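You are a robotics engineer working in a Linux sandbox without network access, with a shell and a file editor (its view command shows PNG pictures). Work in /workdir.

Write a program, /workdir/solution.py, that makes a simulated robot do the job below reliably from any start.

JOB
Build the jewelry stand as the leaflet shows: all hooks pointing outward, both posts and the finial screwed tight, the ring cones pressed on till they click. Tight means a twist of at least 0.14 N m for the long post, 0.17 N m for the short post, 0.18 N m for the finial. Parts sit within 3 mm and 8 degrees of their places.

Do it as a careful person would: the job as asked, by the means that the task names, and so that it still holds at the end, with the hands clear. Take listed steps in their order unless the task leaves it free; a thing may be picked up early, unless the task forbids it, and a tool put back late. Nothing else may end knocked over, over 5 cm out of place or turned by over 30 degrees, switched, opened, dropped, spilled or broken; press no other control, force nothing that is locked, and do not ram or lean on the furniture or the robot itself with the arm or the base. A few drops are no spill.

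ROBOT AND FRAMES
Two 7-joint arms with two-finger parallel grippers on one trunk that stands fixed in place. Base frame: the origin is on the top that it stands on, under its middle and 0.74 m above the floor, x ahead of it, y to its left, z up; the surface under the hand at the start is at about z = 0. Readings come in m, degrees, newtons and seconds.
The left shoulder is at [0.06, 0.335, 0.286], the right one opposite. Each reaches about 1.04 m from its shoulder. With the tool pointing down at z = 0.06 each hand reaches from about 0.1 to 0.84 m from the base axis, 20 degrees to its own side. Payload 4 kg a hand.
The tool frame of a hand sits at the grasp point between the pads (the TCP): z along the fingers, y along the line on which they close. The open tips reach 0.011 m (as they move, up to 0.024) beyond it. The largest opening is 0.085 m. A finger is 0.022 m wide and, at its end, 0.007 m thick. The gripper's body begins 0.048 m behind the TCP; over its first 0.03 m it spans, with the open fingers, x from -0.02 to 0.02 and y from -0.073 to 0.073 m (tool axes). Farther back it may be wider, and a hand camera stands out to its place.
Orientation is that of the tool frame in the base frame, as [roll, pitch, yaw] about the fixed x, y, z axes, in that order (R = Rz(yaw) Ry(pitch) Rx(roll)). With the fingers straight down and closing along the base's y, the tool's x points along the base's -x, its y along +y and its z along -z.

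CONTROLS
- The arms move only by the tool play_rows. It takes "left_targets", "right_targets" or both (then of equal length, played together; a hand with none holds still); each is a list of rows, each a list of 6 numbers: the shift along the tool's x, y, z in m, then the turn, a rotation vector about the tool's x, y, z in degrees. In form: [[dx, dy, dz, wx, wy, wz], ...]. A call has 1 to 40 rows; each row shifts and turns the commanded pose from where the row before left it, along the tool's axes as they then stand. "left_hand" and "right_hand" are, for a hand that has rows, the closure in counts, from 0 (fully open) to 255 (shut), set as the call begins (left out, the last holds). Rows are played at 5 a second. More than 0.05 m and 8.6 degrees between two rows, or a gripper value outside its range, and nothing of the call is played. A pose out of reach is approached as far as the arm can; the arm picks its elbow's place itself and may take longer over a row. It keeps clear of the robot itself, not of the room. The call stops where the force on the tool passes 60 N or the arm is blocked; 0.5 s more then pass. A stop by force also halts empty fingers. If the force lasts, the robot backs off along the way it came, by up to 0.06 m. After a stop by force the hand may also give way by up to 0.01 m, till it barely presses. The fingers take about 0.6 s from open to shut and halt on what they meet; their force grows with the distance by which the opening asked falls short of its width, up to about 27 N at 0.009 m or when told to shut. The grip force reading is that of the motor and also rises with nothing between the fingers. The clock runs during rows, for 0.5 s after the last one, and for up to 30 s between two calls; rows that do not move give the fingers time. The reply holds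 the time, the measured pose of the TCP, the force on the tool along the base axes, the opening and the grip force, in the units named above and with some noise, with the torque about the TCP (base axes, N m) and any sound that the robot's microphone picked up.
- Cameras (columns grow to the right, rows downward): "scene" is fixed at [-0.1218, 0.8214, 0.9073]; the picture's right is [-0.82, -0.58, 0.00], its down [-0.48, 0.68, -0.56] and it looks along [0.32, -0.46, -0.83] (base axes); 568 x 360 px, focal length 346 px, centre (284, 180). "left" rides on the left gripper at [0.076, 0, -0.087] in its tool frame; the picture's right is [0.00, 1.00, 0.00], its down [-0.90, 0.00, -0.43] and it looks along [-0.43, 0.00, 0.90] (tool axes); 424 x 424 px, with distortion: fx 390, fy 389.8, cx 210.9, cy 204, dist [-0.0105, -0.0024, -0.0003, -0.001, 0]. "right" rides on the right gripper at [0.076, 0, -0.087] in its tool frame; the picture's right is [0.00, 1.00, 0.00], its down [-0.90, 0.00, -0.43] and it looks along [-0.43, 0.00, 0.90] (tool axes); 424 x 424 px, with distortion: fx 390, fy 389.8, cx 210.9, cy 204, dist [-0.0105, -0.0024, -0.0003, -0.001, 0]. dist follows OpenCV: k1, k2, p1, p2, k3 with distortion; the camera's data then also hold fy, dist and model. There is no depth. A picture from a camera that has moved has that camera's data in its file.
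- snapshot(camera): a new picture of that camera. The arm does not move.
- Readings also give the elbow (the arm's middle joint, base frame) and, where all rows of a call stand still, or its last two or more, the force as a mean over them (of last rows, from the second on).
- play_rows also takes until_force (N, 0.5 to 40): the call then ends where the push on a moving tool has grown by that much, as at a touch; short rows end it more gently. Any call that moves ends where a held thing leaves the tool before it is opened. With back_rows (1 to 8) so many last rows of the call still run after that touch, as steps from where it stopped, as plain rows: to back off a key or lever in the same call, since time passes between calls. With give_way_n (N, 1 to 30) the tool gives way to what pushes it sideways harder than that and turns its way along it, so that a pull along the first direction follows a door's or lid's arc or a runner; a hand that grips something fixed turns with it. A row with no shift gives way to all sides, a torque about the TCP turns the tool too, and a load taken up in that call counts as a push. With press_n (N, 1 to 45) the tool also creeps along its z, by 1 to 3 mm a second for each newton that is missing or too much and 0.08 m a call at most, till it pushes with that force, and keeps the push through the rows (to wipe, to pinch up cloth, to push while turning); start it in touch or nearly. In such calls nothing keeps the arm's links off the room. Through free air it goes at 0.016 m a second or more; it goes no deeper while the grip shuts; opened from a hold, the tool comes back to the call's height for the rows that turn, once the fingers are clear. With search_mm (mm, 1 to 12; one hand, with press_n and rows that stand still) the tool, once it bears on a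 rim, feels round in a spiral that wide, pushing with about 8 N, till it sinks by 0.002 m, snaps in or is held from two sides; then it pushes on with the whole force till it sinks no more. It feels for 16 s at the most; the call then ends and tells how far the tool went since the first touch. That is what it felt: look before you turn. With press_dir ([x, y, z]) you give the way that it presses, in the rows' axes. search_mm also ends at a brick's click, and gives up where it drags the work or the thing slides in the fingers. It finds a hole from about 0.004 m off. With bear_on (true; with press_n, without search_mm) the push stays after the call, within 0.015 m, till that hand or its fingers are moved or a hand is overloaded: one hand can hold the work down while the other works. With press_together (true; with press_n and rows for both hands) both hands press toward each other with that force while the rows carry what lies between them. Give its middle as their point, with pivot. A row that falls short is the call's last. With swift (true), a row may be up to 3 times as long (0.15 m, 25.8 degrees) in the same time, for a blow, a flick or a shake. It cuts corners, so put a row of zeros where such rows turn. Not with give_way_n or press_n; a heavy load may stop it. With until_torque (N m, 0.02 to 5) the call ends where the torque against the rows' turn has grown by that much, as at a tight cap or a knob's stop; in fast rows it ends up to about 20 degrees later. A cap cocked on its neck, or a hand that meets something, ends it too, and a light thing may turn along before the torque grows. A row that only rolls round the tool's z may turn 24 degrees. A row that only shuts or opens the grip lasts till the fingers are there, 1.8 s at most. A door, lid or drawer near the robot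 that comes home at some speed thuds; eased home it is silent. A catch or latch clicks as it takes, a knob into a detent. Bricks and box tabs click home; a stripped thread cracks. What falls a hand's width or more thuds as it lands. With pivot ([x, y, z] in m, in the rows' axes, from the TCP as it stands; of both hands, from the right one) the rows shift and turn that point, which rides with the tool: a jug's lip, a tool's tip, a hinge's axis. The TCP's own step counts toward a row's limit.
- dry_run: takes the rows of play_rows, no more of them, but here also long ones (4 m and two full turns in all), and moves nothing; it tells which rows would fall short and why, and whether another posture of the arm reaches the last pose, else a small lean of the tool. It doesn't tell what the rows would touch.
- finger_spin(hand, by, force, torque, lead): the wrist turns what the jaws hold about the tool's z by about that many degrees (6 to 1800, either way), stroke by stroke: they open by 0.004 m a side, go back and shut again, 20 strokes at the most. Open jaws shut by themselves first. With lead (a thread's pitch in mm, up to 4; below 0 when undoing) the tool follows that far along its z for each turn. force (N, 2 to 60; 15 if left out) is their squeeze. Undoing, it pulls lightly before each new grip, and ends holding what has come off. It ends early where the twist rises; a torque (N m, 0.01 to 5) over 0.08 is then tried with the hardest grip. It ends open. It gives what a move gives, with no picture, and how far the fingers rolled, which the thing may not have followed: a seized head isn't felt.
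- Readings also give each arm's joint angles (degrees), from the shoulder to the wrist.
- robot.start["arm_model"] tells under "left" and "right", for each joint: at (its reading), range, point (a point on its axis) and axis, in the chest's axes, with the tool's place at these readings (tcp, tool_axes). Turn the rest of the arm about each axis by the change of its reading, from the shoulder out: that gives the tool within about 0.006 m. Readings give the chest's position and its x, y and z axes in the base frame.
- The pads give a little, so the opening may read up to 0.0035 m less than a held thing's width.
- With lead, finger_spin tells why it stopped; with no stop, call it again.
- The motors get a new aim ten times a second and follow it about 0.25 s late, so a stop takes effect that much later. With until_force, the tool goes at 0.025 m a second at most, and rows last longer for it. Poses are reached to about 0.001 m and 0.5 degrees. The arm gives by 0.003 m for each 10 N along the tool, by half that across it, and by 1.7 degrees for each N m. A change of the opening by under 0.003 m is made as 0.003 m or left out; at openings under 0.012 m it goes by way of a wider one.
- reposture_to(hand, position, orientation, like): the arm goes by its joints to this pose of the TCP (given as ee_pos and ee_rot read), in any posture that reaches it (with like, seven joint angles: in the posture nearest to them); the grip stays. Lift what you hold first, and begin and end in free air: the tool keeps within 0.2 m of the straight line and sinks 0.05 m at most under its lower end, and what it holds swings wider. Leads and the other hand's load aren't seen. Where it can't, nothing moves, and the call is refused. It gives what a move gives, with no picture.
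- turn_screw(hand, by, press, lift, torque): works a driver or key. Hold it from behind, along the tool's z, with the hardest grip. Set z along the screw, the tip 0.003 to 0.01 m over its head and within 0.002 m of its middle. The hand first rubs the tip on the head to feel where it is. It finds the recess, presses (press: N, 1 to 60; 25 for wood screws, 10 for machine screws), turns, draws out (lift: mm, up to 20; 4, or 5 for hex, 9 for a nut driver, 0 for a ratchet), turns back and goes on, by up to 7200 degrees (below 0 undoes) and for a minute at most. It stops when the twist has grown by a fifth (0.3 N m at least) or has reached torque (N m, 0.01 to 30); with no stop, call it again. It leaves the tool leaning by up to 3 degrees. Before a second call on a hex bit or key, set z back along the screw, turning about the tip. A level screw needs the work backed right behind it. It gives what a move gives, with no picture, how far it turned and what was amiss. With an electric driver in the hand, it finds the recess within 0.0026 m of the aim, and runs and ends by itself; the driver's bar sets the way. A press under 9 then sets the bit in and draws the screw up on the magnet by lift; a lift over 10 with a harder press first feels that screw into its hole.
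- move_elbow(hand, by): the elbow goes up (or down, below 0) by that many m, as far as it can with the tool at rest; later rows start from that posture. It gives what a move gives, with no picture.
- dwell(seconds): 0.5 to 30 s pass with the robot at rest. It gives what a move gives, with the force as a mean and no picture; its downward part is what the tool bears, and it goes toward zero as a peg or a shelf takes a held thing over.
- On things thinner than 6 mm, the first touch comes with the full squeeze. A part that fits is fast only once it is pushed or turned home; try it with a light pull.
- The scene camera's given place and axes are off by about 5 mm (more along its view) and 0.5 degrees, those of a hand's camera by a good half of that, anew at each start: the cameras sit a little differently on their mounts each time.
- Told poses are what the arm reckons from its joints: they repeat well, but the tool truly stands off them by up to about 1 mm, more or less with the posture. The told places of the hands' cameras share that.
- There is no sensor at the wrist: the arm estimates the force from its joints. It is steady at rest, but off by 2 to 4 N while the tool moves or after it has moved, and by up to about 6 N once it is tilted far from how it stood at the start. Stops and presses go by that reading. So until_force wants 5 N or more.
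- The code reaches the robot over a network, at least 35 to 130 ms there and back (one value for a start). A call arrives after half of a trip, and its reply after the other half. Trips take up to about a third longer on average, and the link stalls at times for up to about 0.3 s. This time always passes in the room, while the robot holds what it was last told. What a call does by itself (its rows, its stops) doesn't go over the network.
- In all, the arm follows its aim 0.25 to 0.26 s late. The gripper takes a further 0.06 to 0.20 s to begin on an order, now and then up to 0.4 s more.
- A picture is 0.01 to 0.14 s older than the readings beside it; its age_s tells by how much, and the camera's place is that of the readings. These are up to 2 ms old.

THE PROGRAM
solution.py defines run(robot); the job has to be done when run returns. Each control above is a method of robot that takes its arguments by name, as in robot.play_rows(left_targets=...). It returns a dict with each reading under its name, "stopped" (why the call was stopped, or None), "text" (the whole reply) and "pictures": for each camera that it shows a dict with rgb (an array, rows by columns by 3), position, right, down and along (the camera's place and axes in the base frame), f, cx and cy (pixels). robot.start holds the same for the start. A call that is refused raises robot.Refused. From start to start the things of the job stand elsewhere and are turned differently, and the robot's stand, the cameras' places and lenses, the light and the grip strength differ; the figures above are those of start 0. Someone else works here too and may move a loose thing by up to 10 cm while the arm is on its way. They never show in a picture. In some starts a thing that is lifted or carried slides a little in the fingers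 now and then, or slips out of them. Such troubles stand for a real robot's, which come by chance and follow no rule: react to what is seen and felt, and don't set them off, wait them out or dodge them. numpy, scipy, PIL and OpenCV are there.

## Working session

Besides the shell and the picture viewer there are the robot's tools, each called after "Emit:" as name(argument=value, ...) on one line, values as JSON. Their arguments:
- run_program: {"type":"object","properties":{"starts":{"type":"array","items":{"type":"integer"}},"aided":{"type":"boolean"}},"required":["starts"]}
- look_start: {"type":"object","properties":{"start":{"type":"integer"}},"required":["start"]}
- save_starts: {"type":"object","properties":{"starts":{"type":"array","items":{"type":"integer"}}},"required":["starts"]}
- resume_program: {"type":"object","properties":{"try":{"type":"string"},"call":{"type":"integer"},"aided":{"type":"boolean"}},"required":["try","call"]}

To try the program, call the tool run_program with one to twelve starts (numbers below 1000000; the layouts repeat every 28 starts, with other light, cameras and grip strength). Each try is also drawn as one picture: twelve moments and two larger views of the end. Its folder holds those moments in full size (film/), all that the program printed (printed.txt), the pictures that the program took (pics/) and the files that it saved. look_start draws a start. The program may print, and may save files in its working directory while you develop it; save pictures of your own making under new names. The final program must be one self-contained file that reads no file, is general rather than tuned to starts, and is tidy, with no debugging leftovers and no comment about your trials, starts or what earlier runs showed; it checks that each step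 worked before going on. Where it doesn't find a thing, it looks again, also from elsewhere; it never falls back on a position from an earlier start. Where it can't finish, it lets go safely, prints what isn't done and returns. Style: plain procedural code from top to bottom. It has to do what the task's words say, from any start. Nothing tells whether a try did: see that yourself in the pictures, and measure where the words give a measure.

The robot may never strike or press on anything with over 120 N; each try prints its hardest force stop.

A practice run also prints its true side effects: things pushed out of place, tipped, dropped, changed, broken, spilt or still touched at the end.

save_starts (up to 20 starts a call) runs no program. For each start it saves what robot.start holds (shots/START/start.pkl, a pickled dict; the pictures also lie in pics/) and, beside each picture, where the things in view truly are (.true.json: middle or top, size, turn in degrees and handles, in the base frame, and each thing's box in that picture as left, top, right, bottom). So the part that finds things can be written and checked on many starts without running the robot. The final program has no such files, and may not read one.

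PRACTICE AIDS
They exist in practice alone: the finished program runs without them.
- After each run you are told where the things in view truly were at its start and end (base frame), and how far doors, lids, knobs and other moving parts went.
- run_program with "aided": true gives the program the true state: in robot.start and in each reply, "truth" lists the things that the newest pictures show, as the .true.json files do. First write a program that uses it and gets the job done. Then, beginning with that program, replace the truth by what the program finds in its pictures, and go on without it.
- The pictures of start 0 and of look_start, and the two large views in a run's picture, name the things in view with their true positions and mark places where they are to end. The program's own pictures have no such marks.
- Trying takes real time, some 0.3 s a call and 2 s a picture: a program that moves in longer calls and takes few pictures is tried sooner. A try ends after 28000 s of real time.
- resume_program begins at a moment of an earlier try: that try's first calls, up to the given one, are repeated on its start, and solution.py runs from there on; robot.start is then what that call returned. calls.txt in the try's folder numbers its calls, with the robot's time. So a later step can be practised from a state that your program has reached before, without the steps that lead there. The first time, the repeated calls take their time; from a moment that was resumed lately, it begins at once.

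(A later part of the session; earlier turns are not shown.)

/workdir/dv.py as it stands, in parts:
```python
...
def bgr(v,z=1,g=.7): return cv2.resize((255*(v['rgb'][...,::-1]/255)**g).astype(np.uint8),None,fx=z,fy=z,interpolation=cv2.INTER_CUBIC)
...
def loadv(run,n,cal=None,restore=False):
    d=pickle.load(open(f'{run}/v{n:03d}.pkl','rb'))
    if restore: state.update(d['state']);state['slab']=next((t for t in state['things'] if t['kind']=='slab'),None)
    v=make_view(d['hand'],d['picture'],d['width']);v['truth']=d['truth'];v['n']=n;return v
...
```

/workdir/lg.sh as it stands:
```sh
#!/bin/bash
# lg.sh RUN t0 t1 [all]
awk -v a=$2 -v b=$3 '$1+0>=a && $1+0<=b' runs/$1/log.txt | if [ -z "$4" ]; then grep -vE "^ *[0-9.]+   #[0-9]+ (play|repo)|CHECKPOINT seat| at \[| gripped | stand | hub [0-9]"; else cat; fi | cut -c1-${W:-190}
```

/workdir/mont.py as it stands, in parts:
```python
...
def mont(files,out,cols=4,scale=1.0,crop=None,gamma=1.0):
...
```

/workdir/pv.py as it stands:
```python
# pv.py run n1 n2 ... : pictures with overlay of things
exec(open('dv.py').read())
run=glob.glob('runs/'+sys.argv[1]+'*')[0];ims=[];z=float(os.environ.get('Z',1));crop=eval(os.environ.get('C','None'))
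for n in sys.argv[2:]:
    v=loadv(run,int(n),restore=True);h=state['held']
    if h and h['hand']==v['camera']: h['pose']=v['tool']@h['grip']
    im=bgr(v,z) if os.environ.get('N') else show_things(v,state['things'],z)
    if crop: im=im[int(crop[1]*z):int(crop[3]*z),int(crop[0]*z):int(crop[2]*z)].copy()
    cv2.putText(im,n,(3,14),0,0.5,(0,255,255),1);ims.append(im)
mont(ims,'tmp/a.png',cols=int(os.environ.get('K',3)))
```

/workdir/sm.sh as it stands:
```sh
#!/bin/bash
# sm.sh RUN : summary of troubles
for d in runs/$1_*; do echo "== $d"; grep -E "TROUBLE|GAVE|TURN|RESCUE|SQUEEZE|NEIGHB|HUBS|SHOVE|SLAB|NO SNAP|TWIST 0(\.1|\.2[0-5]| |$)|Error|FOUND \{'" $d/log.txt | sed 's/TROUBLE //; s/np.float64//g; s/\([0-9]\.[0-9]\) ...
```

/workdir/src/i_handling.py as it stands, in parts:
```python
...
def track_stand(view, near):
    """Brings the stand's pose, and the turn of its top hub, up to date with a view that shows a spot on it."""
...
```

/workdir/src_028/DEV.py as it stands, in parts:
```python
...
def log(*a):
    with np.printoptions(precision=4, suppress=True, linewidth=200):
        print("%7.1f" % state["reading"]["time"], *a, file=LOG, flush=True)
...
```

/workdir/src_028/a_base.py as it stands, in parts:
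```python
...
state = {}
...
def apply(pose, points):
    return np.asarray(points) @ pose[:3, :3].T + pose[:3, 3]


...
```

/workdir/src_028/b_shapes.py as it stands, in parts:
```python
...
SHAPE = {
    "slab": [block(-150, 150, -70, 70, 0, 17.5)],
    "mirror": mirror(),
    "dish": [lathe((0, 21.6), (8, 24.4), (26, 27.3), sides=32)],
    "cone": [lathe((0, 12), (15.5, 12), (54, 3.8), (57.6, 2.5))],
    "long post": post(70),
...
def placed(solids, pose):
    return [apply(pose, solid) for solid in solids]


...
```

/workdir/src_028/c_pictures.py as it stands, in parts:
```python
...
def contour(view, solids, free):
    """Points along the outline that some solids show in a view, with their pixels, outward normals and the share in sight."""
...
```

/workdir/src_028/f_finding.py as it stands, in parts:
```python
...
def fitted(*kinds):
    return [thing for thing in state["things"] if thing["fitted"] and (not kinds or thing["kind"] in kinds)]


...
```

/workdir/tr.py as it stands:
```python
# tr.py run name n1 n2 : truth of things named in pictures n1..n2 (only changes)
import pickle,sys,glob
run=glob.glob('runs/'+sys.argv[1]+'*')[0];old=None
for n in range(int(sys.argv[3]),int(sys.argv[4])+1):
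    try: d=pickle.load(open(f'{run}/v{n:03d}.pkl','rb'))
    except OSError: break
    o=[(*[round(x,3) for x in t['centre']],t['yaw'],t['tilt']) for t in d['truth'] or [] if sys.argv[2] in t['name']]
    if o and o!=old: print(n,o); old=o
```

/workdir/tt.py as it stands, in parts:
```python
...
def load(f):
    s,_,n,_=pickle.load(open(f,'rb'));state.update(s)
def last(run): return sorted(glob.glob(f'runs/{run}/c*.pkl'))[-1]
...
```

Emit:
run_program(starts=[23,24,26,27,46,47,48,53], aided=true)

```text
start 23: the program ran to its end; ended at 2190 s after 837 calls; force stops 0; side effects: none; picture: runs/030_start23/film.png
truly, at the start (base frame, m): marble slab middle [0.254, 0.061, 0.016], turned 90.0 degrees; earring dish middle [0.438, 0.144, 0.013], turned -113.0 degrees; two-sided mirror middle [0.383, 0.24, 0.041], turned -84.0 degrees; six-way hub middle [0.508, -0.289, 0.013], turned -7.0 degrees; long hook middle [0.371, -0.505, 0.007], turned 124.0 degrees; long hook middle [0.434, 0.05, 0.007], turned -56.0 degrees; long hook middle [0.045, -0.164, 0.007], turned -156.0 degrees; long hook middle [0.401, -0.266, 0.007], turned 133.0 degrees; long hook middle [0.265, -0.14, 0.007], turned 99.0 degrees; four-way hub middle [0.553, 0.321, 0.013], turned 121.0 degrees; short hook middle [0.348, 0.352, 0.007], turned -89.0 degrees; short hook middle [0.186, 0.282, 0.007], turned 170.0 degrees; short hook middle [0.216, 0.399, 0.007], turned -44.0 degrees; ring cone middle [0.373, -0.065, 0.008], turned -115.0 degrees; ring cone middle [0.369, -0.375, 0.008], turned 94.0 degrees; ring cone middle [0.257, -0.294, 0.008], turned -91.0 degrees
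truly, at the end (base frame, m): marble slab middle [0.254, 0.061, 0.016], turned 90.0 degrees; earring dish middle [0.282, -0.047, 0.031], turned -143.0 degrees; two-sided mirror middle [0.209, -0.039, 0.059], turned -90.0 degrees; six-way hub middle [0.254, 0.061, 0.101], turned 30.0 degrees; long hook middle [0.254, 0.128, 0.106], turned 90.0 degrees; long hook middle [0.196, 0.094, 0.108], turned 150.0 degrees; long hook middle [0.196, 0.027, 0.106], turned -150.0 degrees; long hook middle [0.312, 0.028, 0.106], turned -30.0 degrees; long hook middle [0.311, 0.095, 0.108], turned 30.0 degrees; long hook middle [0.254, -0.004, 0.108], turned -90.0 degrees; four-way hub middle [0.254, 0.061, 0.167], turned 2.0 degrees; short hook middle [0.198, 0.058, 0.174], turned -177.0 degrees; short hook middle [0.256, 0.005, 0.174], turned -90.0 degrees; short hook middle [0.31, 0.062, 0.174], turned -2.0 degrees; short hook middle [0.252, 0.117, 0.174], turned 92.0 degrees; ring cone middle [0.254, 0.186, 0.047], turned -3.0 degrees
[] 2190 2786

start 24: the program ran to its end; ended at 2003 s after 755 calls; force stops 0; side effects: none; picture: runs/030_start24/film.png
truly, at the start (base frame, m): marble slab middle [0.29, -0.35, 0.016], turned -90.0 degrees; earring dish middle [0.45, 0.056, 0.013], turned 162.0 degrees; two-sided mirror middle [0.369, -0.134, 0.041], turned -109.0 degrees; six-way hub middle [0.448, -0.662, 0.013], turned 72.0 degrees; long hook middle [0.28, -0.596, 0.005], turned -64.0 degrees; long hook middle [0.265, -0.704, 0.007], turned -65.0 degrees; long hook middle [0.091, -0.781, 0.007], turned -151.0 degrees; long hook middle [0.082, -0.491, 0.007], turned 168.0 degrees; long hook middle [0.381, -0.792, 0.007], turned -123.0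 degrees; long hook middle [0.035, -0.653, 0.007], turned 174.0 degrees; four-way hub middle [0.08, -0.154, 0.013], turned -26.0 degrees; short hook middle [0.364, -0.05, 0.007], turned 23.0 degrees; short hook middle [0.103, -0.055, 0.007], turned 178.0 degrees; ring cone middle [0.421, -0.261, 0.008], turned 38.0 degrees; ring cone middle [0.165, -0.411, 0.008], turned 107.0 degrees; ring cone middle [0.132, -0.65, 0.008], turned 89.0 degrees
truly, at the end (base frame, m): marble slab middle [0.29, -0.35, 0.016], turned -90.0 degrees; earring dish middle [0.263, -0.242, 0.031], turned 151.0 degrees; two-sided mirror middle [0.336, -0.251, 0.059], turned -90.0 degrees; six-way hub middle [0.29, -0.35, 0.101], turned 92.0 degrees; long hook middle [0.234, -0.385, 0.108], turned -148.0 degrees; long hook middle [0.349, -0.381, 0.108], turned -28.0 degrees; long hook middle [0.346, -0.314, 0.106], turned 32.0 degrees; long hook middle [0.231, -0.32, 0.106], turned 152.0 degrees; long hook middle [0.292, -0.416, 0.108], turned -88.0 degrees; four-way hub middle [0.29, -0.351, 0.167], turned -89.0 degrees; short hook middle [0.291, -0.406, 0.174], turned -88.0 degrees; short hook middle [0.345, -0.349, 0.174], turned 1.0 degrees; short hook middle [0.288, -0.295, 0.174], turned 91.0 degrees; short hook middle [0.234, -0.352, 0.174], turned -179.0 degrees; ring cone middle [0.29, -0.475, 0.047], turned 103.0 degrees; ring cone middle [0.25, -0.44, 0.047], turned 61.0 degrees
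[] 2002 2513

start 26: the program ran to its end; ended at 2172 s after 853 calls; force stops 0; side effects: none; picture: runs/030_start26/film.png
truly, at the start (base frame, m): marble slab middle [0.248, -0.248, 0.016], turned -94.0 degrees; earring dish middle [0.451, 0.101, 0.013], turned 2.0 degrees; two-sided mirror middle [0.323, -0.037, 0.041], turned -104.0 degrees; six-way hub middle [0.452, -0.44, 0.013], turned -86.0 degrees; long hook middle [0.19, -0.752, 0.007], turned -97.0 degrees; long hook middle [0.471, -0.634, 0.007], turned -57.0 degrees; long hook middle [0.474, -0.544, 0.007], turned -132.0 degrees; long hook middle [0.209, -0.46, 0.007], turned -132.0 degrees; long hook middle [0.351, -0.577, 0.007], turned 79.0 degrees; long hook middle [0.095, -0.614, 0.007], turned 162.0 degrees; four-way hub middle [0.45, -0.027, 0.013], turned -82.0 degrees; short hook middle [0.08, -0.066, 0.007], turned -36.0 degrees; short hook middle [0.174, 0.019, 0.007], turned -74.0 degrees; ring cone middle [0.266, -0.741, 0.008], turned -45.0 degrees; ring cone middle [0.411, -0.765, 0.008], turned -89.0 degrees; ring cone middle [0.589, -0.506, 0.008], turned -48.0 degrees
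truly, at the end (base frame, m): marble slab middle [0.248, -0.248, 0.016], turned -94.0 degrees; earring dish middle [0.228, -0.138, 0.031], turned -36.0 degrees; two-sided mirror middle [0.301, -0.151, 0.059], turned -94.0 degrees; six-way hub middle [0.247, -0.247, 0.101], turned -35.0 degrees; long hook middle [0.307, -0.22, 0.108], turned 25.0 degrees; long hook middle [0.187, -0.275, 0.108], turned -155.0 degrees; long hook middle [0.302, -0.286, 0.106], turned -35.0 degrees; long hook middle [0.253, -0.181, 0.106], turned 85.0 degrees; long hook middle [0.193, -0.209, 0.108], turned 145.0 degrees; long hook middle [0.242, -0.314, 0.106], turned -95.0 degrees; four-way hub middle [0.247, -0.248, 0.167], turned -97.0 degrees; short hook middle [0.241, -0.304, 0.174], turned -97.0 degrees; short hook middle [0.254, -0.193, 0.174], turned 83.0 degrees; short hook middle [0.303, -0.255, 0.174], turned -7.0 degrees; short hook middle [0.192, -0.242, 0.174], turned 173.0 degrees; ring cone middle [0.239, -0.372, 0.047], turned 131.0 degrees
[] 2172 2671

start 27: the program ran to its end; ended at 2064 s after 781 calls; force stops 0; side effects: none; picture: runs/030_start27/film.png
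truly, at the start (base frame, m): marble slab middle [0.29, -0.05, 0.016], turned -90.0 degrees; earring dish middle [0.136, 0.181, 0.013], turned -124.0 degrees; two-sided mirror middle [0.326, 0.167, 0.041], turned -105.0 degrees; six-way hub middle [0.534, -0.445, 0.013], turned -19.0 degrees; long hook middle [0.39, -0.323, 0.007], turned 0.0 degrees; long hook middle [0.383, -0.457, 0.007], turned 118.0 degrees; long hook middle [0.563, -0.323, 0.007], turned -81.0 degrees; long hook middle [0.432, -0.576, 0.007], turned -171.0 degrees; long hook middle [0.197, -0.335, 0.007], turned 20.0 degrees; long hook middle [0.172, -0.467, 0.007], turned 14.0 degrees; four-way hub middle [0.447, 0.223, 0.013], turned -90.0 degrees; short hook middle [0.558, 0.314, 0.007], turned -33.0 degrees; short hook middle [0.477, 0.327, 0.007], turned 175.0 degrees; short hook middle [0.458, 0.026, 0.007], turned -23.0 degrees; ring cone middle [0.491, -0.149, 0.008], turned -63.0 degrees; ring cone middle [0.404, -0.21, 0.008], turned 81.0 degrees
truly, at the end (base frame, m): marble slab middle [0.29, -0.05, 0.016], turned -90.0 degrees; earring dish middle [0.262, 0.058, 0.031], turned -115.0 degrees; two-sided mirror middle [0.336, 0.05, 0.059], turned -90.0 degrees; six-way hub middle [0.29, -0.051, 0.101], turned 30.0 degrees; long hook middle [0.234, -0.017, 0.108], turned 149.0 degrees; long hook middle [0.29, 0.016, 0.106], turned 90.0 degrees; long hook middle [0.347, -0.018, 0.108], turned 30.0 degrees; long hook middle [0.347, -0.084, 0.108], turned -30.0 degrees; long hook middle [0.233, -0.083, 0.108], turned -151.0 degrees; long hook middle [0.29, -0.118, 0.106], turned -90.0 degrees; four-way hub middle [0.29, -0.05, 0.167], turned -88.0 degrees; short hook middle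 [0.234, -0.052, 0.174], turned -176.0 degrees; short hook middle [0.288, 0.006, 0.174], turned 92.0 degrees; short hook middle [0.346, -0.049, 0.174], turned 0.0 degrees; short hook middle [0.292, -0.106, 0.174], turned -88.0 degrees; ring cone middle [0.29, -0.175, 0.047], turned -98.0 degrees
[] 2064 2612

start 46: the program ran to its end; ended at 2039 s after 751 calls; force stops 0; side effects: none; picture: runs/030_start46/film.png
truly, at the start (base frame, m): marble slab middle [0.311, -0.243, 0.016], turned -88.0 degrees; earring dish middle [0.123, 0.077, 0.013], turned 95.0 degrees; two-sided mirror middle [0.315, -0.031, 0.041], turned -89.0 degrees; six-way hub middle [0.498, -0.523, 0.013], turned -69.0 degrees; long hook middle [0.071, -0.664, 0.007], turned -81.0 degrees; long hook middle [0.175, -0.65, 0.007], turned 65.0 degrees; long hook middle [0.235, -0.733, 0.009], turned -22.0 degrees; long hook middle [0.169, -0.37, 0.007], turned -97.0 degrees; long hook middle [0.203, -0.477, 0.007], turned 138.0 degrees; long hook middle [0.404, -0.671, 0.007], turned -77.0 degrees; four-way hub middle [0.468, -0.048, 0.013], turned -176.0 degrees; short hook middle [0.497, 0.17, 0.007], turned -134.0 degrees; ring cone middle [0.431, -0.154, 0.008], turned 100.0 degrees; ring cone middle [0.367, -0.77, 0.008], turned -134.0 degrees; ring cone middle [0.394, -0.54, 0.008], turned -12.0 degrees; long post middle [0.433, -0.264, 0.054], turned -112.0 degrees
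truly, at the end (base frame, m): marble slab middle [0.311, -0.243, 0.016], turned -88.0 degrees; earring dish middle [0.279, -0.136, 0.031], turned 47.0 degrees; two-sided mirror middle [0.353, -0.141, 0.059], turned -88.0 degrees; six-way hub middle [0.311, -0.243, 0.101], turned -25.0 degrees; long hook middle [0.37, -0.272, 0.108], turned -27.0 degrees; long hook middle [0.305, -0.177, 0.106], turned 95.0 degrees; long hook middle [0.252, -0.214, 0.108], turned 151.0 degrees; long hook middle [0.256, -0.281, 0.108], turned -146.0 degrees; long hook middle [0.316, -0.309, 0.108], turned -85.0 degrees; four-way hub middle [0.311, -0.243, 0.167], turned -176.0 degrees; short hook middle [0.306, -0.187, 0.174], turned 96.0 degrees; short hook middle [0.315, -0.299, 0.174], turned -85.0 degrees; short hook middle [0.255, -0.248, 0.174], turned -175.0 degrees; short hook middle [0.367, -0.239, 0.174], turned 4.0 degrees; ring cone middle [0.274, -0.334, 0.047], turned -84.0 degrees; ring cone middle [0.354, -0.331, 0.047], turned 42.0 degrees
[] 2039 2587

start 47: the program ran to its end; ended at 1767 s after 782 calls; force stops 0; side effects: jt finial is still touched; picture: runs/030_start47/film.png
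truly, at the start (base frame, m): marble slab middle [0.24, 0.1, 0.016], turned -90.0 degrees; earring dish middle [0.302, 0.475, 0.013], turned 169.0 degrees; two-sided mirror middle [0.332, 0.339, 0.041], turned -94.0 degrees; six-way hub middle [0.407, 0.093, 0.013], turned -150.0 degrees; long hook middle [0.338, -0.111, 0.007], turned 54.0 degrees; long hook middle [0.424, -0.186, 0.007], turned 121.0 degrees; long hook middle [0.345, -0.344, 0.007], turned 29.0 degrees; four-way hub middle [0.459, 0.344, 0.013], turned 144.0 degrees; ring cone middle [0.117, 0.071, 0.008], turned -128.0 degrees; ring cone middle [0.068, -0.108, 0.008], turned -157.0 degrees; ring cone middle [0.42, -0.103, 0.008], turned 9.0 degrees; long post middle [0.362, -0.008, 0.054], turned -66.0 degrees; short post middle [0.407, 0.491, 0.013], turned -19.0 degrees; leaflet middle [0.589, 0.051, 0.133], turned -91.0 degrees; mirror holder middle [0.332, 0.339, 0.007], turned -94.0 degrees; long hook holder middle [0.265, -0.21, 0.01], turned -90.0 degrees
truly, at the end (base frame, m): marble slab middle [0.24, 0.1, 0.016], turned -90.0 degrees; earring dish middle [0.212, 0.208, 0.031], turned 116.0 degrees; two-sided mirror middle [0.286, 0.201, 0.059], turned 90.0 degrees; six-way hub middle [0.24, 0.1, 0.101], turned -149.0 degrees; long hook middle [0.241, 0.034, 0.108], turned -89.0 degrees; long hook middle [0.182, 0.133, 0.108], turned 149.0 degrees; long hook middle [0.297, 0.068, 0.108], turned -29.0 degrees; long hook middle [0.297, 0.134, 0.106], turned 31.0 degrees; long hook middle [0.182, 0.066, 0.106], turned -149.0 degrees; long hook middle [0.239, 0.167, 0.106], turned 91.0 degrees; ring cone middle [0.2, 0.01, 0.047], turned 60.0 degrees; ring cone middle [0.24, -0.025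, 0.047], turned 64.0 degrees; ring cone middle [0.28, 0.01, 0.047], turned 21.0 degrees; long post middle [0.24, 0.1, 0.072], turned -34.0 degrees; short post middle [0.24, 0.1, 0.153], turned 82.0 degrees; finial middle [0.06, 0.121, 0.074], turned -103.0 degrees
While leaving: the left arm finds no clear way.
While leaving: the left arm finds no clear way.
While leaving: the left arm finds no clear way.
While leaving: the left arm finds no clear way.
['finial'] 1767 2065

start 48: the program ran to its end; ended at 1832 s after 752 calls; force stops 0; side effects: none; picture: runs/030_start48/film.png
truly, at the start (base frame, m): marble slab middle [0.299, -0.149, 0.016], turned -89.0 degrees; earring dish middle [0.408, 0.236, 0.013], turned 34.0 degrees; two-sided mirror middle [0.292, 0.074, 0.041], turned -91.0 degrees; six-way hub middle [0.469, -0.398, 0.013], turned 67.0 degrees; long hook middle [0.373, -0.543, 0.007], turned -93.0 degrees; long hook middle [0.468, -0.517, 0.007], turned 15.0 degrees; long hook middle [0.365, -0.655, 0.007], turned -80.0 degrees; long hook middle [0.129, -0.414, 0.007], turned -143.0 degrees; long hook middle [0.274, -0.458, 0.007], turned -42.0 degrees; long hook middle [0.223, -0.608, 0.007], turned -22.0 degrees; four-way hub middle [0.475, 0.113, 0.013], turned 5.0 degrees; short hook middle [0.103, -0.056, 0.007], turned -46.0 degrees; ring cone middle [0.09, -0.534, 0.008], turned 125.0 degrees; ring cone middle [0.231, -0.371, 0.008], turned 175.0 degrees; long post middle [0.47, -0.237, 0.054], turned -81.0 degrees; short post middle [0.442, -0.057, 0.013], turned -104.0 degrees
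truly, at the end (base frame, m): marble slab middle [0.293, -0.153, 0.016], turned -90.0 degrees; earring dish middle [0.263, -0.045, 0.031], turned 5.0 degrees; two-sided mirror middle [0.338, -0.052, 0.059], turned -90.0 degrees; six-way hub middle [0.293, -0.153, 0.101], turned 151.0 degrees; long hook middle [0.292, -0.086, 0.106], turned 91.0 degrees; long hook middle [0.236, -0.186, 0.108], turned -150.0 degrees; long hook middle [0.351, -0.186, 0.106], turned -29.0 degrees; long hook middle [0.236, -0.121, 0.108], turned 150.0 degrees; long hook middle [0.35, -0.119, 0.106], turned 31.0 degrees; long hook middle [0.294, -0.22, 0.106], turned -89.0 degrees; four-way hub middle [0.44, 0.041, 0.013], turned 90.0 degrees; ring cone middle [0.334, -0.243, 0.047], turned -102.0 degrees; ring cone middle [0.254, -0.243, 0.047], turned -93.0 degrees; ring cone middle [0.294, -0.278, 0.047], turned -79.0 degrees; long post middle [0.293, -0.153, 0.072], turned -68.0 degrees; short post middle [0.293, -0.153, 0.153], turned -147.0 degrees
['four-way hub'] 1832 2401

start 53: the program ran to its end; ended at 2118 s after 819 calls; force stops 0; side effects: none; picture: runs/030_start53/film.png
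truly, at the start (base frame, m): marble slab middle [0.279, -0.053, 0.016], turned -91.0 degrees; six-way hub middle [0.461, -0.277, 0.013], turned -75.0 degrees; long hook middle [0.493, -0.039, 0.007], turned -106.0 degrees; long hook middle [0.14, -0.46, 0.007], turned 51.0 degrees; long hook middle [0.449, -0.589, 0.007], turned 122.0 degrees; long hook middle [0.111, -0.45, 0.007], turned -150.0 degrees; long hook middle [0.272, -0.337, 0.007], turned 97.0 degrees; long hook middle [0.392, -0.385, 0.007], turned 40.0 degrees; four-way hub middle [0.453, 0.331, 0.013], turned 12.0 degrees; short hook middle [0.466, 0.041, 0.007], turned -17.0 degrees; short hook middle [0.387, 0.155, 0.007], turned 4.0 degrees; ring cone middle [0.141, -0.3, 0.008], turned 155.0 degrees; ring cone middle [0.227, -0.433, 0.008], turned -64.0 degrees; ring cone middle [0.487, -0.408, 0.008], turned 174.0 degrees; long post middle [0.407, -0.104, 0.054], turned -61.0 degrees; long hook holder middle [0.315, -0.36, 0.01], turned -90.0 degrees
truly, at the end (base frame, m): marble slab middle [0.279, -0.053, 0.016], turned -91.0 degrees; earring dish middle [0.254, 0.055, 0.031], turned -2.0 degrees; two-sided mirror middle [0.328, 0.046, 0.059], turned -91.0 degrees; six-way hub middle [0.279, -0.053, 0.101], turned -91.0 degrees; long hook middle [0.277, -0.12, 0.106], turned -91.0 degrees; long hook middle [0.336, -0.087, 0.108], turned -31.0 degrees; long hook middle [0.222, -0.019, 0.108], turned 149.0 degrees; long hook middle [0.221, -0.086, 0.106], turned -151.0 degrees; long hook middle [0.337, -0.02, 0.106], turned 29.0 degrees; four-way hub middle [0.279, -0.053, 0.167], turned -90.0 degrees; short hook middle [0.335, -0.053, 0.174], turned -1.0 degrees; short hook middle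 [0.279, -0.109, 0.174], turned -90.0 degrees; short hook middle [0.279, 0.003, 0.174], turned 91.0 degrees; short hook middle [0.223, -0.054, 0.174], turned 180.0 degrees; ring cone middle [0.237, -0.142, 0.047], turned -6.0 degrees; ring cone middle [0.276, -0.178, 0.047], turned 142.0 degrees
[] 2118 2627
```

```bash
cd /workdir; W=700 ./sm.sh 030
```

```text
== runs/030_start23
122 RESCUE long hook [ 0.2 -0.1  0.007 ] inf 1064.2 | 166 long hook was not gripped well | 467 cone lies otherwise than expected | 1012 there was no way to fit a long hook | 1012 SQUEEZE long hook 752.6 | 1053 there was no way to fit a long hook | 1120 TURN 3.7 | 1198 stand does not look as expected | 1202 SLAB [0.0 0.0 0.0] [0.0 0.268 ] | 1394 left arm finds no clear way | 1486 short hook slipped out of fingers | 1624 there was no way to fit a short hook | 1644 short hook was not gripped well | 1656 short hook is not where it was | 1696 there is no room to grip short hook | 1767 short hook sits badly in fingers | 1825 left arm finds no clear way | 1866 TURN 7.3 | 1866 left arm finds no clea

== runs/030_start24
72 RESCUE short post [ 0.4 -0.3  0.0] 364.7 17.3 | 128 RESCUE cone [ 0.1 -0.4  0.0] 560.3 9.004 | 153 RESCUE finial [ 0.1 -0.3  0.0] inf 132.5 | 1079 TURN -1.4 | 1505 short hook is not where it was | 1531 short hook was not gripped well | 1547 short hook is not where it was | 1679 TURN 6.8 | 1998 HUBS [(-0.2), (0.4)] | 

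== runs/030_start26
70 RESCUE finial [ 0.3 -0.2  0.0] 362.7 15.5 | 537 long post slipped and hangs in fingers | 829 long hook slipped out of fingers | 910 left arm finds no clear way | 1075 long hook does not look as expected | 1122 long hook lies otherwise than expected | 1163 TURN 8.0 | 1462 left arm finds no clear way | 1540 short hook slipped out of fingers | 1789 right arm finds no clear way | 1804 there is no room to grip short hook | 1887 TURN 5.3 | 2167 HUBS [(0.0), (-1.7)] | 

== runs/030_start27
451 cone slipped out of fingers | 1249 four-way hub lies otherwise than expected | 1299 short hook slipped out of fingers | 1395 left arm finds no clear way | 1494 there was no way to fit a short hook | 1540 short hook does not look as expected | 1550 there was no way to fit a short hook | 1567 short hook does not look as expected | 1580 there was no way to fit a short hook | 1609 short hook does not look as expected | 1627 there was no way to fit a short hook | 1627 SQUEEZE short hook 338.1 | 1648 short hook does not look as expected | 1694 short hook slipped out of fingers | 1750 TURN 7.4 | 2059 HUBS [(-2.2), (-0.0)] | 

== runs/030_start46
123 RESCUE short post [ 0.1 -0.2  0.0] 509.1 124.8 | 228 cone slipped out of fingers | 879 long hook was not gripped well | 891 long hook is not where it was | 914 left arm finds no clear way | 994 long hook is not where it was | 1032 there is no room to grip long hook | 1134 right arm finds no clear way | 1251 TURN 2.8 | 1745 TURN 10.8 | 2033 HUBS [(-0.9), (-0.1)] | 

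== runs/030_start47
409 left arm finds no clear way | 1165 TURN -5.9 | 1615 right arm finds no clear way | 1723 TURN 7.7 | 1767 left arm finds no clear way | 1767 GAVE UP no way was found to fit finial | 

== runs/030_start48
73 RESCUE finial [ 0.1 -0.2  0.0] 436.1 4.2 | 127 RESCUE short hook [ 0.0 -0.0  0.007 ] 229.4 89.5 | 882 long hook slipped out of fingers | 1240 short post is not where it was | 1535 four-way hub sits badly in fingers | 1552 four-way hub lies otherwise than expected | 1651 four-way hub does not go into its seat | 1712 four-way hub sits badly in fingers | 1712 right arm finds no clear way | 1748 four-way hub slipped out of fingers | 1759 four-way hub lies otherwise than expected | 1805 four-way hub sits badly in fingers | 1822 four-way hub lies otherwise than expected | 1824 GAVE UP no way was found to fit four-way hub | 

== runs/030_start53
110 RESCUE finial [ 0.1 -0.0  0.0] 707.0 21.6 | 190 right arm finds no clear way | 293 cone slipped out of fingers | 332 right arm finds no clear way | 403 cone slipped out of fingers | 927 there was no way to fit a long hook | 1008 SQUEEZE long hook 291.0 | 1044 there was no way to fit a long hook | 1102 TURN 5.049 | 1155 short post slipped out of fingers | 1252 short post slipped and hangs in fingers | 1273 short post slipped out of fingers | 1687 short hook was not gripped well | 1687 right arm finds no clear way | 1773 short hook lies otherwise than expected | 1809 TURN 10.4 | 2111 HUBS [(-0.5), (-1.0)] | 
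```

```bash
cd /workdir && ./lg.sh 030_start48 1500 1830 all | grep -vE "repost|CHECKP|REFUSED| stand | hub [0-9]\.[0-9]* [0-9.]* \[.*\] " | awk '/picture/{printf "p%s ",$4;next} /play_r/&&!/stopped/{next} {print}' | cut -c1-190 | uniq | head -70; python tr.py 030_start48 "four-way" 100 140 | cut -c1-100
```

```text
 1504.4 gripped 0.0258 0.026 [ 0.0007  0.0006 -0.0006]
p105  1509.2 grip four-way hub 0.9256 [ 0.0002  0.     -0.0003] 0.0577
 1514.2   #609 play_r r {'uforce': 7} [0.3005, -0.1482, 0.2309] F [0.9, -1.5, -1.2] w 0.0258  ['stopped in row 6 (right hand): FORCE; ']
 1514.2 at [0.0003 0.0004 0.0394]
 1527.6 at [-0.0038 -0.0012  0.0311]
 1533.9 at [-0.0043 -0.0014  0.0308]
p106  1535.3 grip four-way hub 0.8087 [-0.0001 -0.0001  0.0001] 12.4698
 1535.3 TROUBLE the four-way hub sits badly in the fingers
p107  1541.7 grip four-way hub 0.93 [ 0.0005  0.0001 -0.0002] 1.9331
 1549.7 PLAN four-way hub [('r', [3], 0, 0, [0.48, 0.1]), ('r', [3], 0, 26, [0.3, -0.15])]
p108  1552.9 spot four-way hub 0.7863 1.0 [0.4803 0.1004 0.0006]
 1552.9 TROUBLE the four-way hub lies otherwise than expected
 1552.9 PLAN four-way hub [('r', [6], 0, 0, [0.48, 0.1]), ('r', [6], 0, 26, [0.3, -0.15])]
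p109  1554.6 spot four-way hub 0.7958 1.0 [0.4806 0.1005 0.0006]
 1554.6 TROUBLE the four-way hub lies otherwise than expected
 1554.6 PLAN four-way hub [('r', [3], 0, 1, [0.48, 0.1]), ('r', [3], 0, 26, [0.3, -0.15])]
p110  1556.2 spot four-way hub 0.8086 1.0 [0.4806 0.1004 0.0006]
 1561.7 gripped 0.0258 0.026 [ 0.0001 -0.0003 -0.0009]
p111  1566.4 grip four-way hub 0.9006 [ 0.0001  0.0001 -0.0005] 0.1291
 1571.5   #638 play_r r {'uforce': 7} [0.2999, -0.1493, 0.2309] F [0.2, 0.0, -2.0] w 0.0258  ['stopped in row 7 (right hand): FORCE; ']
 1571.5 at [-0.0008  0.0002  0.0393]
 1583.4 at [-0.0053 -0.0012  0.0305]
 1590.9 at [-0.0071 -0.0034  0.0239]
p112  1592.2 grip four-way hub 0.8806 [ 0.0004 -0.0002 -0.0008] 5.7117
 1597.1   #645 play_r r {'uforce': 7} [0.3003, -0.1511, 0.2296] F [1.1, -0.7, -1.1] w 0.0258  ['stopped in row 6 (right hand): FORCE; ']
 1597.1 at [0.0002 0.0003 0.039 ]
 1611.2 at [-0.0059 -0.0011  0.0306]
 1618.6 at [-0.0074 -0.0033  0.0243]
p113  1620.0 grip four-way hub 0.9205 [ 0.0003 -0.0001 -0.0004] 5.507
 1625.2   #652 play_r r {'uforce': 7} [0.2992, -0.1527, 0.2291] F [-0.1, 0.6, -1.5] w 0.0258  ['stopped in row 7 (right hand): FORCE; ']
 1625.2 at [0.0001 0.0001 0.0391]
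 1642.3 at [-0.0077 -0.0025  0.0344]
 1649.9 at [-0.0074 -0.0034  0.0244]
 1651.2 TROUBLE the four-way hub does not go into its seat
p114  1656.9 grip four-way hub 0.9448 [-0.0002  0.0001  0.0014] 4.9507
 1664.6 PLAN four-way hub [('r', [3], 0, 0, [0.48, 0.1]), ('r', [3], 0, 27, [0.3, -0.15])]
p115  1668.6 spot four-way hub 0.783 1.0 [0.4809 0.1002 0.0005]
 1673.9 gripped 0.0258 0.026 [-0.0003  0.0003 -0.0001]
p116  1678.6 grip four-way hub 0.9231 [-0.      0.0001 -0.0007] 0.2955
 1683.6   #676 play_r r {'uforce': 7} [0.3024, -0.1501, 0.2298] F [0.0, -0.6, -1.1] w 0.0258  ['stopped in row 7 (right hand): FORCE; ']
 1683.6 at [ 0.001  -0.0001  0.0391]
 1700.7 at [-0.001   0.0033  0.0351]
 1710.9 at [-0.0032  0.0022  0.0323]
p117  1712.1 grip four-way hub 0.9444 [ 0.0014 -0.0001 -0.0006] 29.427
 1712.1 TROUBLE the four-way hub sits badly in the fingers
 1712.1 TROUBLE the right arm finds no clear way
p118  1723.4 grip four-way hub 0.9598 [-0.0003  0.0001  0.0005] 0.5228
 1731.3 PLAN four-way hub [('r', [6], 0, 2, [0.46, 0.0]), ('r', [6], 0, 23, [0.3, -0.15])]
p119  1739.8 spot four-way hub 0.751 1.0 [ 0.4601 -0.0006  0.0005]
 1745.5 gripped 0.0258 0.026 [-0.0001 -0.     -0.0003]
 1748.5 TROUBLE the four-way hub slipped out of the fingers
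p120  1753.7 PLAN four-way hub [('r', [6], 0, 3, [0.46, 0.0]), ('r', [6], 0, 23, [0.3, -0.15])]
p121  1759.8 spot four-way hub 0.7681 1.0 [0.461  0.003  0.0005]
 1759.8 TROUBLE the four-way hub lies otherwise than expected
 1759.8 PLAN four-way hub [('r', [3], 0, 3, [0.46, 0.0]), ('r', [3], 0, 23, [0.3, -0.15])]
p122  1761.9 spot four-way hub 0.762 1.0 [0.4608 0.0031 0.0005]
 1761.9 TROUBLE the four-way hub lies otherwise than expected
 1761.9 PLAN four-way hub [('r', [6], 0, 3, [0.46, 0.0]), ('r', [6], 0, 23, [0.3, -0.15])]
p123  1764.0 spot four-way hub 0.7765 1.0 [0.4608 0.0031 0.0005]
 1764.0 TROUBLE the four-way hub lies otherwise than expected
 1764.0 PLAN four-way hub [('r', [3], 0, 3, [0.46, 0.0]), ('r', [3], 0, 23, [0.3, -0.15])]
p124  1766.0 spot four-way hub 0.7693 1.0 [0.4608 0.0031 0.0005]
 1766.0 TROUBLE the four-way hub lies otherwise than expected
 1766.0 PLAN four-way hub [('r', [6], 0, 3, [0.46, 0.0]), ('r', [6], 0, 23, [0.3, -0.15])]
p125  1768.1 spot four-way hub 0.7865 1.0 [0.4608 0.0031 0.0005]
 1768.1 TROUBLE the four-way hub lies otherwise than expected
 1768.1 PLAN four-way hub [('r', [3], 0, 3, [0.46, 0.0]), ('r', [3], 0, 23, [0.3, -0.15])]
p126  1769.8 spot four-way hub 0.7833 1.0 [0.4608 0.0031 0.0005]
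 1775.5 gripped 0.0258 0.026 [-0.0007  0.0003  0.0004]
p127  1782.3 grip four-way hub 0.9404 [ 0.0002  0.     -0.0006] 0.7388
100 [(0.475, 0.113, 0.013, 5.0, 0)]
105 [(0.3, -0.149, 0.227, 2.0, 0)]
106 [(0.3, -0.149, 0.227, 1.0, 16)]
107 [(0.48, 0.101, 0.073, 1.0, 4)]
108 [(0.48, 0.101, 0.013, 0.0, 0)]
111 [(0.301, -0.15, 0.227, 2.0, 0)]
112 [(0.3, -0.149, 0.227, 3.0, 6)]
113 [(0.301, -0.149, 0.226, 4.0, 6)]
114 [(0.479, 0.1, 0.07, -3.0, 5)]
115 [(0.48, 0.101, 0.013, 0.0, 0)]
116 [(0.302, -0.15, 0.227, 4.0, 0)]
117 [(0.3, -0.151, 0.227, 0.0, 29)]
118 [(0.46, 0.001, 0.071, 90.0, 0)]
119 [(0.46, 0.0, 0.013, 90.0, 0)]
120 [(0.461, 0.004, 0.013, 93.0, 0)]
127 [(0.302, -0.149, 0.227, 95.0, 1)]
128 [(0.299, -0.151, 0.222, 96.0, 9)]
129 [(0.44, 0.041, 0.071, 92.0, 1)]
130 [(0.44, 0.041, 0.013, 90.0, 0)]
```

```bash
cd /workdir && cat > t57.py <<'EOF'
import re,glob,sys,collections
stat=collections.defaultdict(list)
for d in sorted(sum([glob.glob(f'runs/{a}_*') for a in sys.argv[1:]],[])):
    L=open(d+'/log.txt').read().split('\n');kind=None
    for i,l in enumerate(L):
        m=re.match(r' *[\d.]+ grip ([a-z -]+) ',l)
        if m: kind=m[1]
        if 'CHECKPOINT seat' in l:
            ats=[]
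            for k in L[i+1:]:
                if 'picture' in k or 'TROUBLE' in k: break
                m=re.match(r' *[\d.]+ at \[(.*)\]',k)
                if m:
                    a=tuple(round(1000*float(x),1) for x in m[1].split())
                    if not ats or ats[-1]!=a: ats.append(a)
            stat[kind].append((d[5:8]+'/'+d[14:],ats))
for k,v in stat.items():
    bad=[x for x in v if len(x[1])>1]
    print(k,len(v),'not at once:',len(bad), [(n,a[0][:2],a[-1]) for n,a in bad if '48' not in n][:14] if 'hub' in k else '')
EOF
python t57.py 024 026 027 030; Z=2 C="(110,100,330,330)" K=3 python pv.py 030_start48 105 111 116
```

```text
mirror 30 not at once: 2 
dish 30 not at once: 0 
cone 86 not at once: 1 
long post 28 not at once: 10 
six-way hub 28 not at once: 25 [('024/22', (0.3, 0.1), (0.0, 0.9, 0.5)), ('024/3', (-0.3, -0.5), (-0.8, -0.5, 0.6)), ('024/9', (0.6, -0.3), (1.0, -0.8, -0.1)), ('026/10', (0.1, -0.1), (-0.1, -1.3, 0.7)), ('026/11', (-0.0, 0.1), (-0.7, -0.2, 0.2)), ('026/12', (-0.1, -0.0), (-0.4, -0.4, 0.4)), ('026/13', (0.1, 0.7), (-1.3, -1.1, 0.1)), ('026/14', (-0.6, -0.4), (-0.6, -1.5, 0.8)), ('026/4', (-0.4, -0.0), (0.3, -0.9, 0.8)), ('026/8', (0.4, 0.0), (0.6, 0.3, 0.6)), ('027/12', (0.7, -0.2), (-0.6, -0.6, 0.6)), ('027/15', (-0.3, 0.1), (1.1, -0.1, 0.7)), ('027/16', (0.1, -0.1), (-0.6, 2.0, 1.0)), ('027/17', (0.7, -0.8), (-0.6, -0.6, 0.9))]
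long hook 168 not at once: 15 
short post 29 not at once: 16 
four-way hub 32 not at once: 31 [('024/22', (0.5, -0.4), (-0.7, 0.1, 0.7)), ('024/3', (0.7, -0.6), (-1.1, -0.4, 0.5)), ('024/7', (0.3, -0.8), (-0.8, -0.9, 0.5)), ('024/9', (-0.4, -0.8), (-0.2, 0.3, 0.3)), ('026/11', (-0.5, 0.6), (-0.8, -0.4, 0.0)), ('026/13', (1.1, -0.1), (0.2, -0.2, -0.3)), ('026/14', (0.3, -0.1), (-0.8, -1.0, 1.2)), ('026/2', (0.1, -0.8), (0.5, -0.1, 0.1)), ('026/4', (-0.0, 0.3), (-1.2, 1.0, -0.1)), ('026/8', (0.6, -0.1), (-0.6, 0.6, 0.8)), ('027/12', (-0.3, -0.0), (0.1, -1.2, 0.7)), ('027/15', (-0.1, 0.2), (-1.0, -0.6, 1.0)), ('027/16', (-0.2, -0.5), (-0.3, 0.7, 0.5)), ('027/17', (0.1, 0.5), (-0.7, -0.6, 0.1))]
short hook 105 not at once: 6 
finial 32 not at once: 22 
```

View /workdir/tmp/a.png

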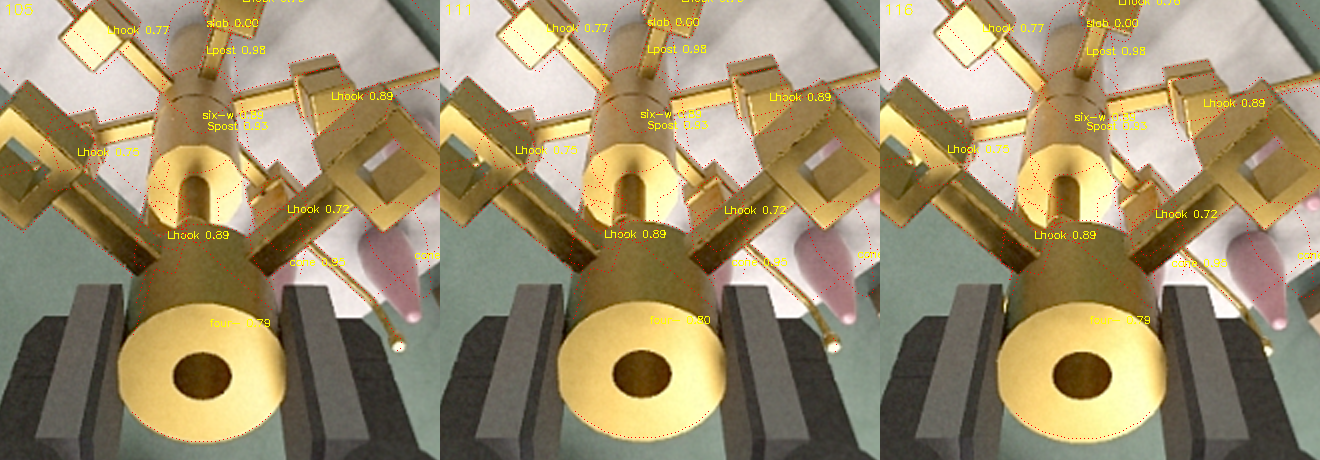

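```bash
cd /workdir && ./lg.sh 030_start48 1200 1600 all | grep -E " stand | hub [0-9]\.[0-9]* [0-9.]* \[|picture|ALIGN|TWIST|finger" | awk '/picture/{printf "p%s ",$4;next}{print}' | cut -c1-160;  python tr.py 030_start48 "six-way" 90 112 | cut -c1-100; python tr.py 030_start48 "short post" 98 112 | cut -c1-100; python tr.py 030_start48 "slab" 1 130 | cut -c1-100
cat > t58.py <<'EOF'
exec(open('tt.py').read())
run='runs/'+sys.argv[1];load(last(sys.argv[1]));ims=[]
for n in sys.argv[2:]:
    v=loadv(run,int(n),restore=True);h=state['held']
    if h: h['pose']=v['tool']@h['grip']
    track_stand(v,apply(state['slab']['pose'],[0,0,.154]))
    im=bgr(v,3)
    for t in fitted():
        if t['kind'] in('short post','six-way hub','long hook','slab','cone'):
            for p in ((contour(v,placed(SHAPE[t['kind']],t['pose']),v['free'])[1]+.5)*3-.5).round().astype(int): cv2.circle(im,tuple(map(int,p)),1,(255,0,0) if t['kind']=='short post' else (0,0,255),-1)
    ims.append(im[60:800,200:1000])
mont(ims,'tmp/a.png',cols=2)
EOF
python t58.py 030_start48 104 105
```

```text
p91  1203.0 hub 0.8231 1.0 [ 0.001  -0.0007  0.0001] -0.06
 1203.0 stand 0.6556 0.861 [ 0.0006 -0.0008 -0.0004] 0.1768
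 1203.0 hub 0.8373 1.0 [-0.0004  0.0007 -0.0001] -0.2906
 1203.0 ALIGN 1.1302
p92 p93 p94 p95 p96 p97 p98 p99  1299.2 hub 0.7962 0.8094 [-0.0007  0.0001  0.0002] 0.0018
 1299.2 stand 0.6902 0.4974 [-0.0002 -0.0001  0.0001] 0.0625
 1299.2 hub 0.794 0.8109 [0.0001 0.0001 0.0002] -0.0606
p100  1314.1 hub 0.8327 0.8106 [-0.0025 -0.0018  0.0003] -0.0106
 1314.1 stand 0.5721 0.4928 [-0.0004 -0.0003  0.0002] 0.0548
 1314.1 hub 0.7996 0.8102 [0.0002 0.0001 0.0002] -0.0692
p101  1331.7 hub 0.7664 0.81 [-0.0034 -0.0025  0.0004] -0.2442
 1331.7 stand 0.5773 0.4517 [-0.0005 -0.0002  0.0005] 0.1378
 1331.7 hub 0.7551 0.8105 [-0.0001 -0.0001  0.0002] -0.003
 1416.0   #591 finger r {'by': 1100, 'torque': 0.1, 'lead': 1.25} [0.2921, -0.154, 0.1634] F [-0.2, -0.6, -0.2] w 0.0377  ['fingers rolled: 880.0', 'strokes: 6'
 1477.5   #592 finger r {'by': 1100, 'torque': 0.1, 'lead': 1.25} [0.2921, -0.1538, 0.1622] F [0.4, -0.9, -0.4] w 0.0377  ['fingers rolled: 542.0', 'strokes: 6'
 1489.2   #593 finger r {'by': 60, 'torque': 0.26} [0.2921, -0.1538, 0.1621] F [1.6, -1.0, -0.6] w 0.0377  ['fingers rolled: 2.0', 'strokes: 2', 'stopped: the t
 1489.2 TWIST 0.26
p102  1492.2 hub 0.7309 0.9391 [ 0.0002 -0.0003  0.0001] 0.2994
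 1492.2 stand 0.4577 0.6016 [0.0003 0.     0.0002] 0.2855
 1492.2 hub 0.7355 0.9407 [ 0.     -0.      0.0001] -0.0203
p103  1494.9 hub 0.7286 1.0 [-0.0003  0.0002  0.0001] -0.4789
 1494.9 stand 0.4599 0.8472 [ 0.0002 -0.0001 -0.    ] 0.5769
 1494.9 hub 0.724 1.0 [-0.0001  0.0002  0.    ] -0.2176
p104  1498.9 spot four-way hub 0.7889 1.0 [0.4759 0.1124 0.0006]
p105  1509.2 hub 0.7779 0.6707 [-0.0002 -0.0002  0.0001] -0.1717
 1509.2 stand 0.5012 0.4425 [ 0.0002 -0.0002  0.0002] 0.4319
 1509.2 hub 0.7778 0.6744 [-0.0003  0.0002  0.0001] -0.3721
p106  1535.3 hub 0.7563 0.6562 [-0.      0.0004  0.0001] -0.1177
 1535.3 stand 0.4824 0.45 [ 0.0004 -0.0003  0.0001] 0.5877
 1535.3 hub 0.7762 0.6608 [-0.0001  0.0004  0.    ] -0.4257
 1535.3 TROUBLE the four-way hub sits badly in the fingers
p107 p108  1552.9 spot four-way hub 0.7863 1.0 [0.4803 0.1004 0.0006]
p109  1554.6 spot four-way hub 0.7958 1.0 [0.4806 0.1005 0.0006]
p110  1556.2 spot four-way hub 0.8086 1.0 [0.4806 0.1004 0.0006]
p111  1566.4 hub 0.7654 0.6569 [-0.0005  0.      0.0001] -0.1707
 1566.4 stand 0.4944 0.44 [ 0.0004 -0.0002  0.    ] 0.5877
 1566.4 hub 0.7406 0.6603 [-0.0002  0.0002  0.0001] -0.3201
p112  1592.2 hub 0.7752 0.6467 [-0.0001  0.      0.0001] -0.2373
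 1592.2 stand 0.4799 0.4425 [ 0.0003 -0.0002  0.    ] 0.4953
 1592.2 hub 0.7691 0.6495 [-0.0003  0.0003  0.0001] -0.4426
90 [(0.299, -0.148, 0.101, 150.0, 0)]
100 [(0.296, -0.15, 0.101, 150.0, 0)]
101 [(0.292, -0.153, 0.101, 150.0, 0)]
102 [(0.293, -0.153, 0.101, 151.0, 0)]
98 [(0.42, 0.24, 0.039, -110.0, 0)]
104 [(0.293, -0.153, 0.153, -147.0, 0)]
1 [(0.299, -0.149, 0.016, -89.0, 0)]
51 [(0.299, -0.148, 0.016, -89.0, 0)]
100 [(0.297, -0.151, 0.016, -89.0, 0)]
101 [(0.293, -0.153, 0.016, -90.0, 0)]
```

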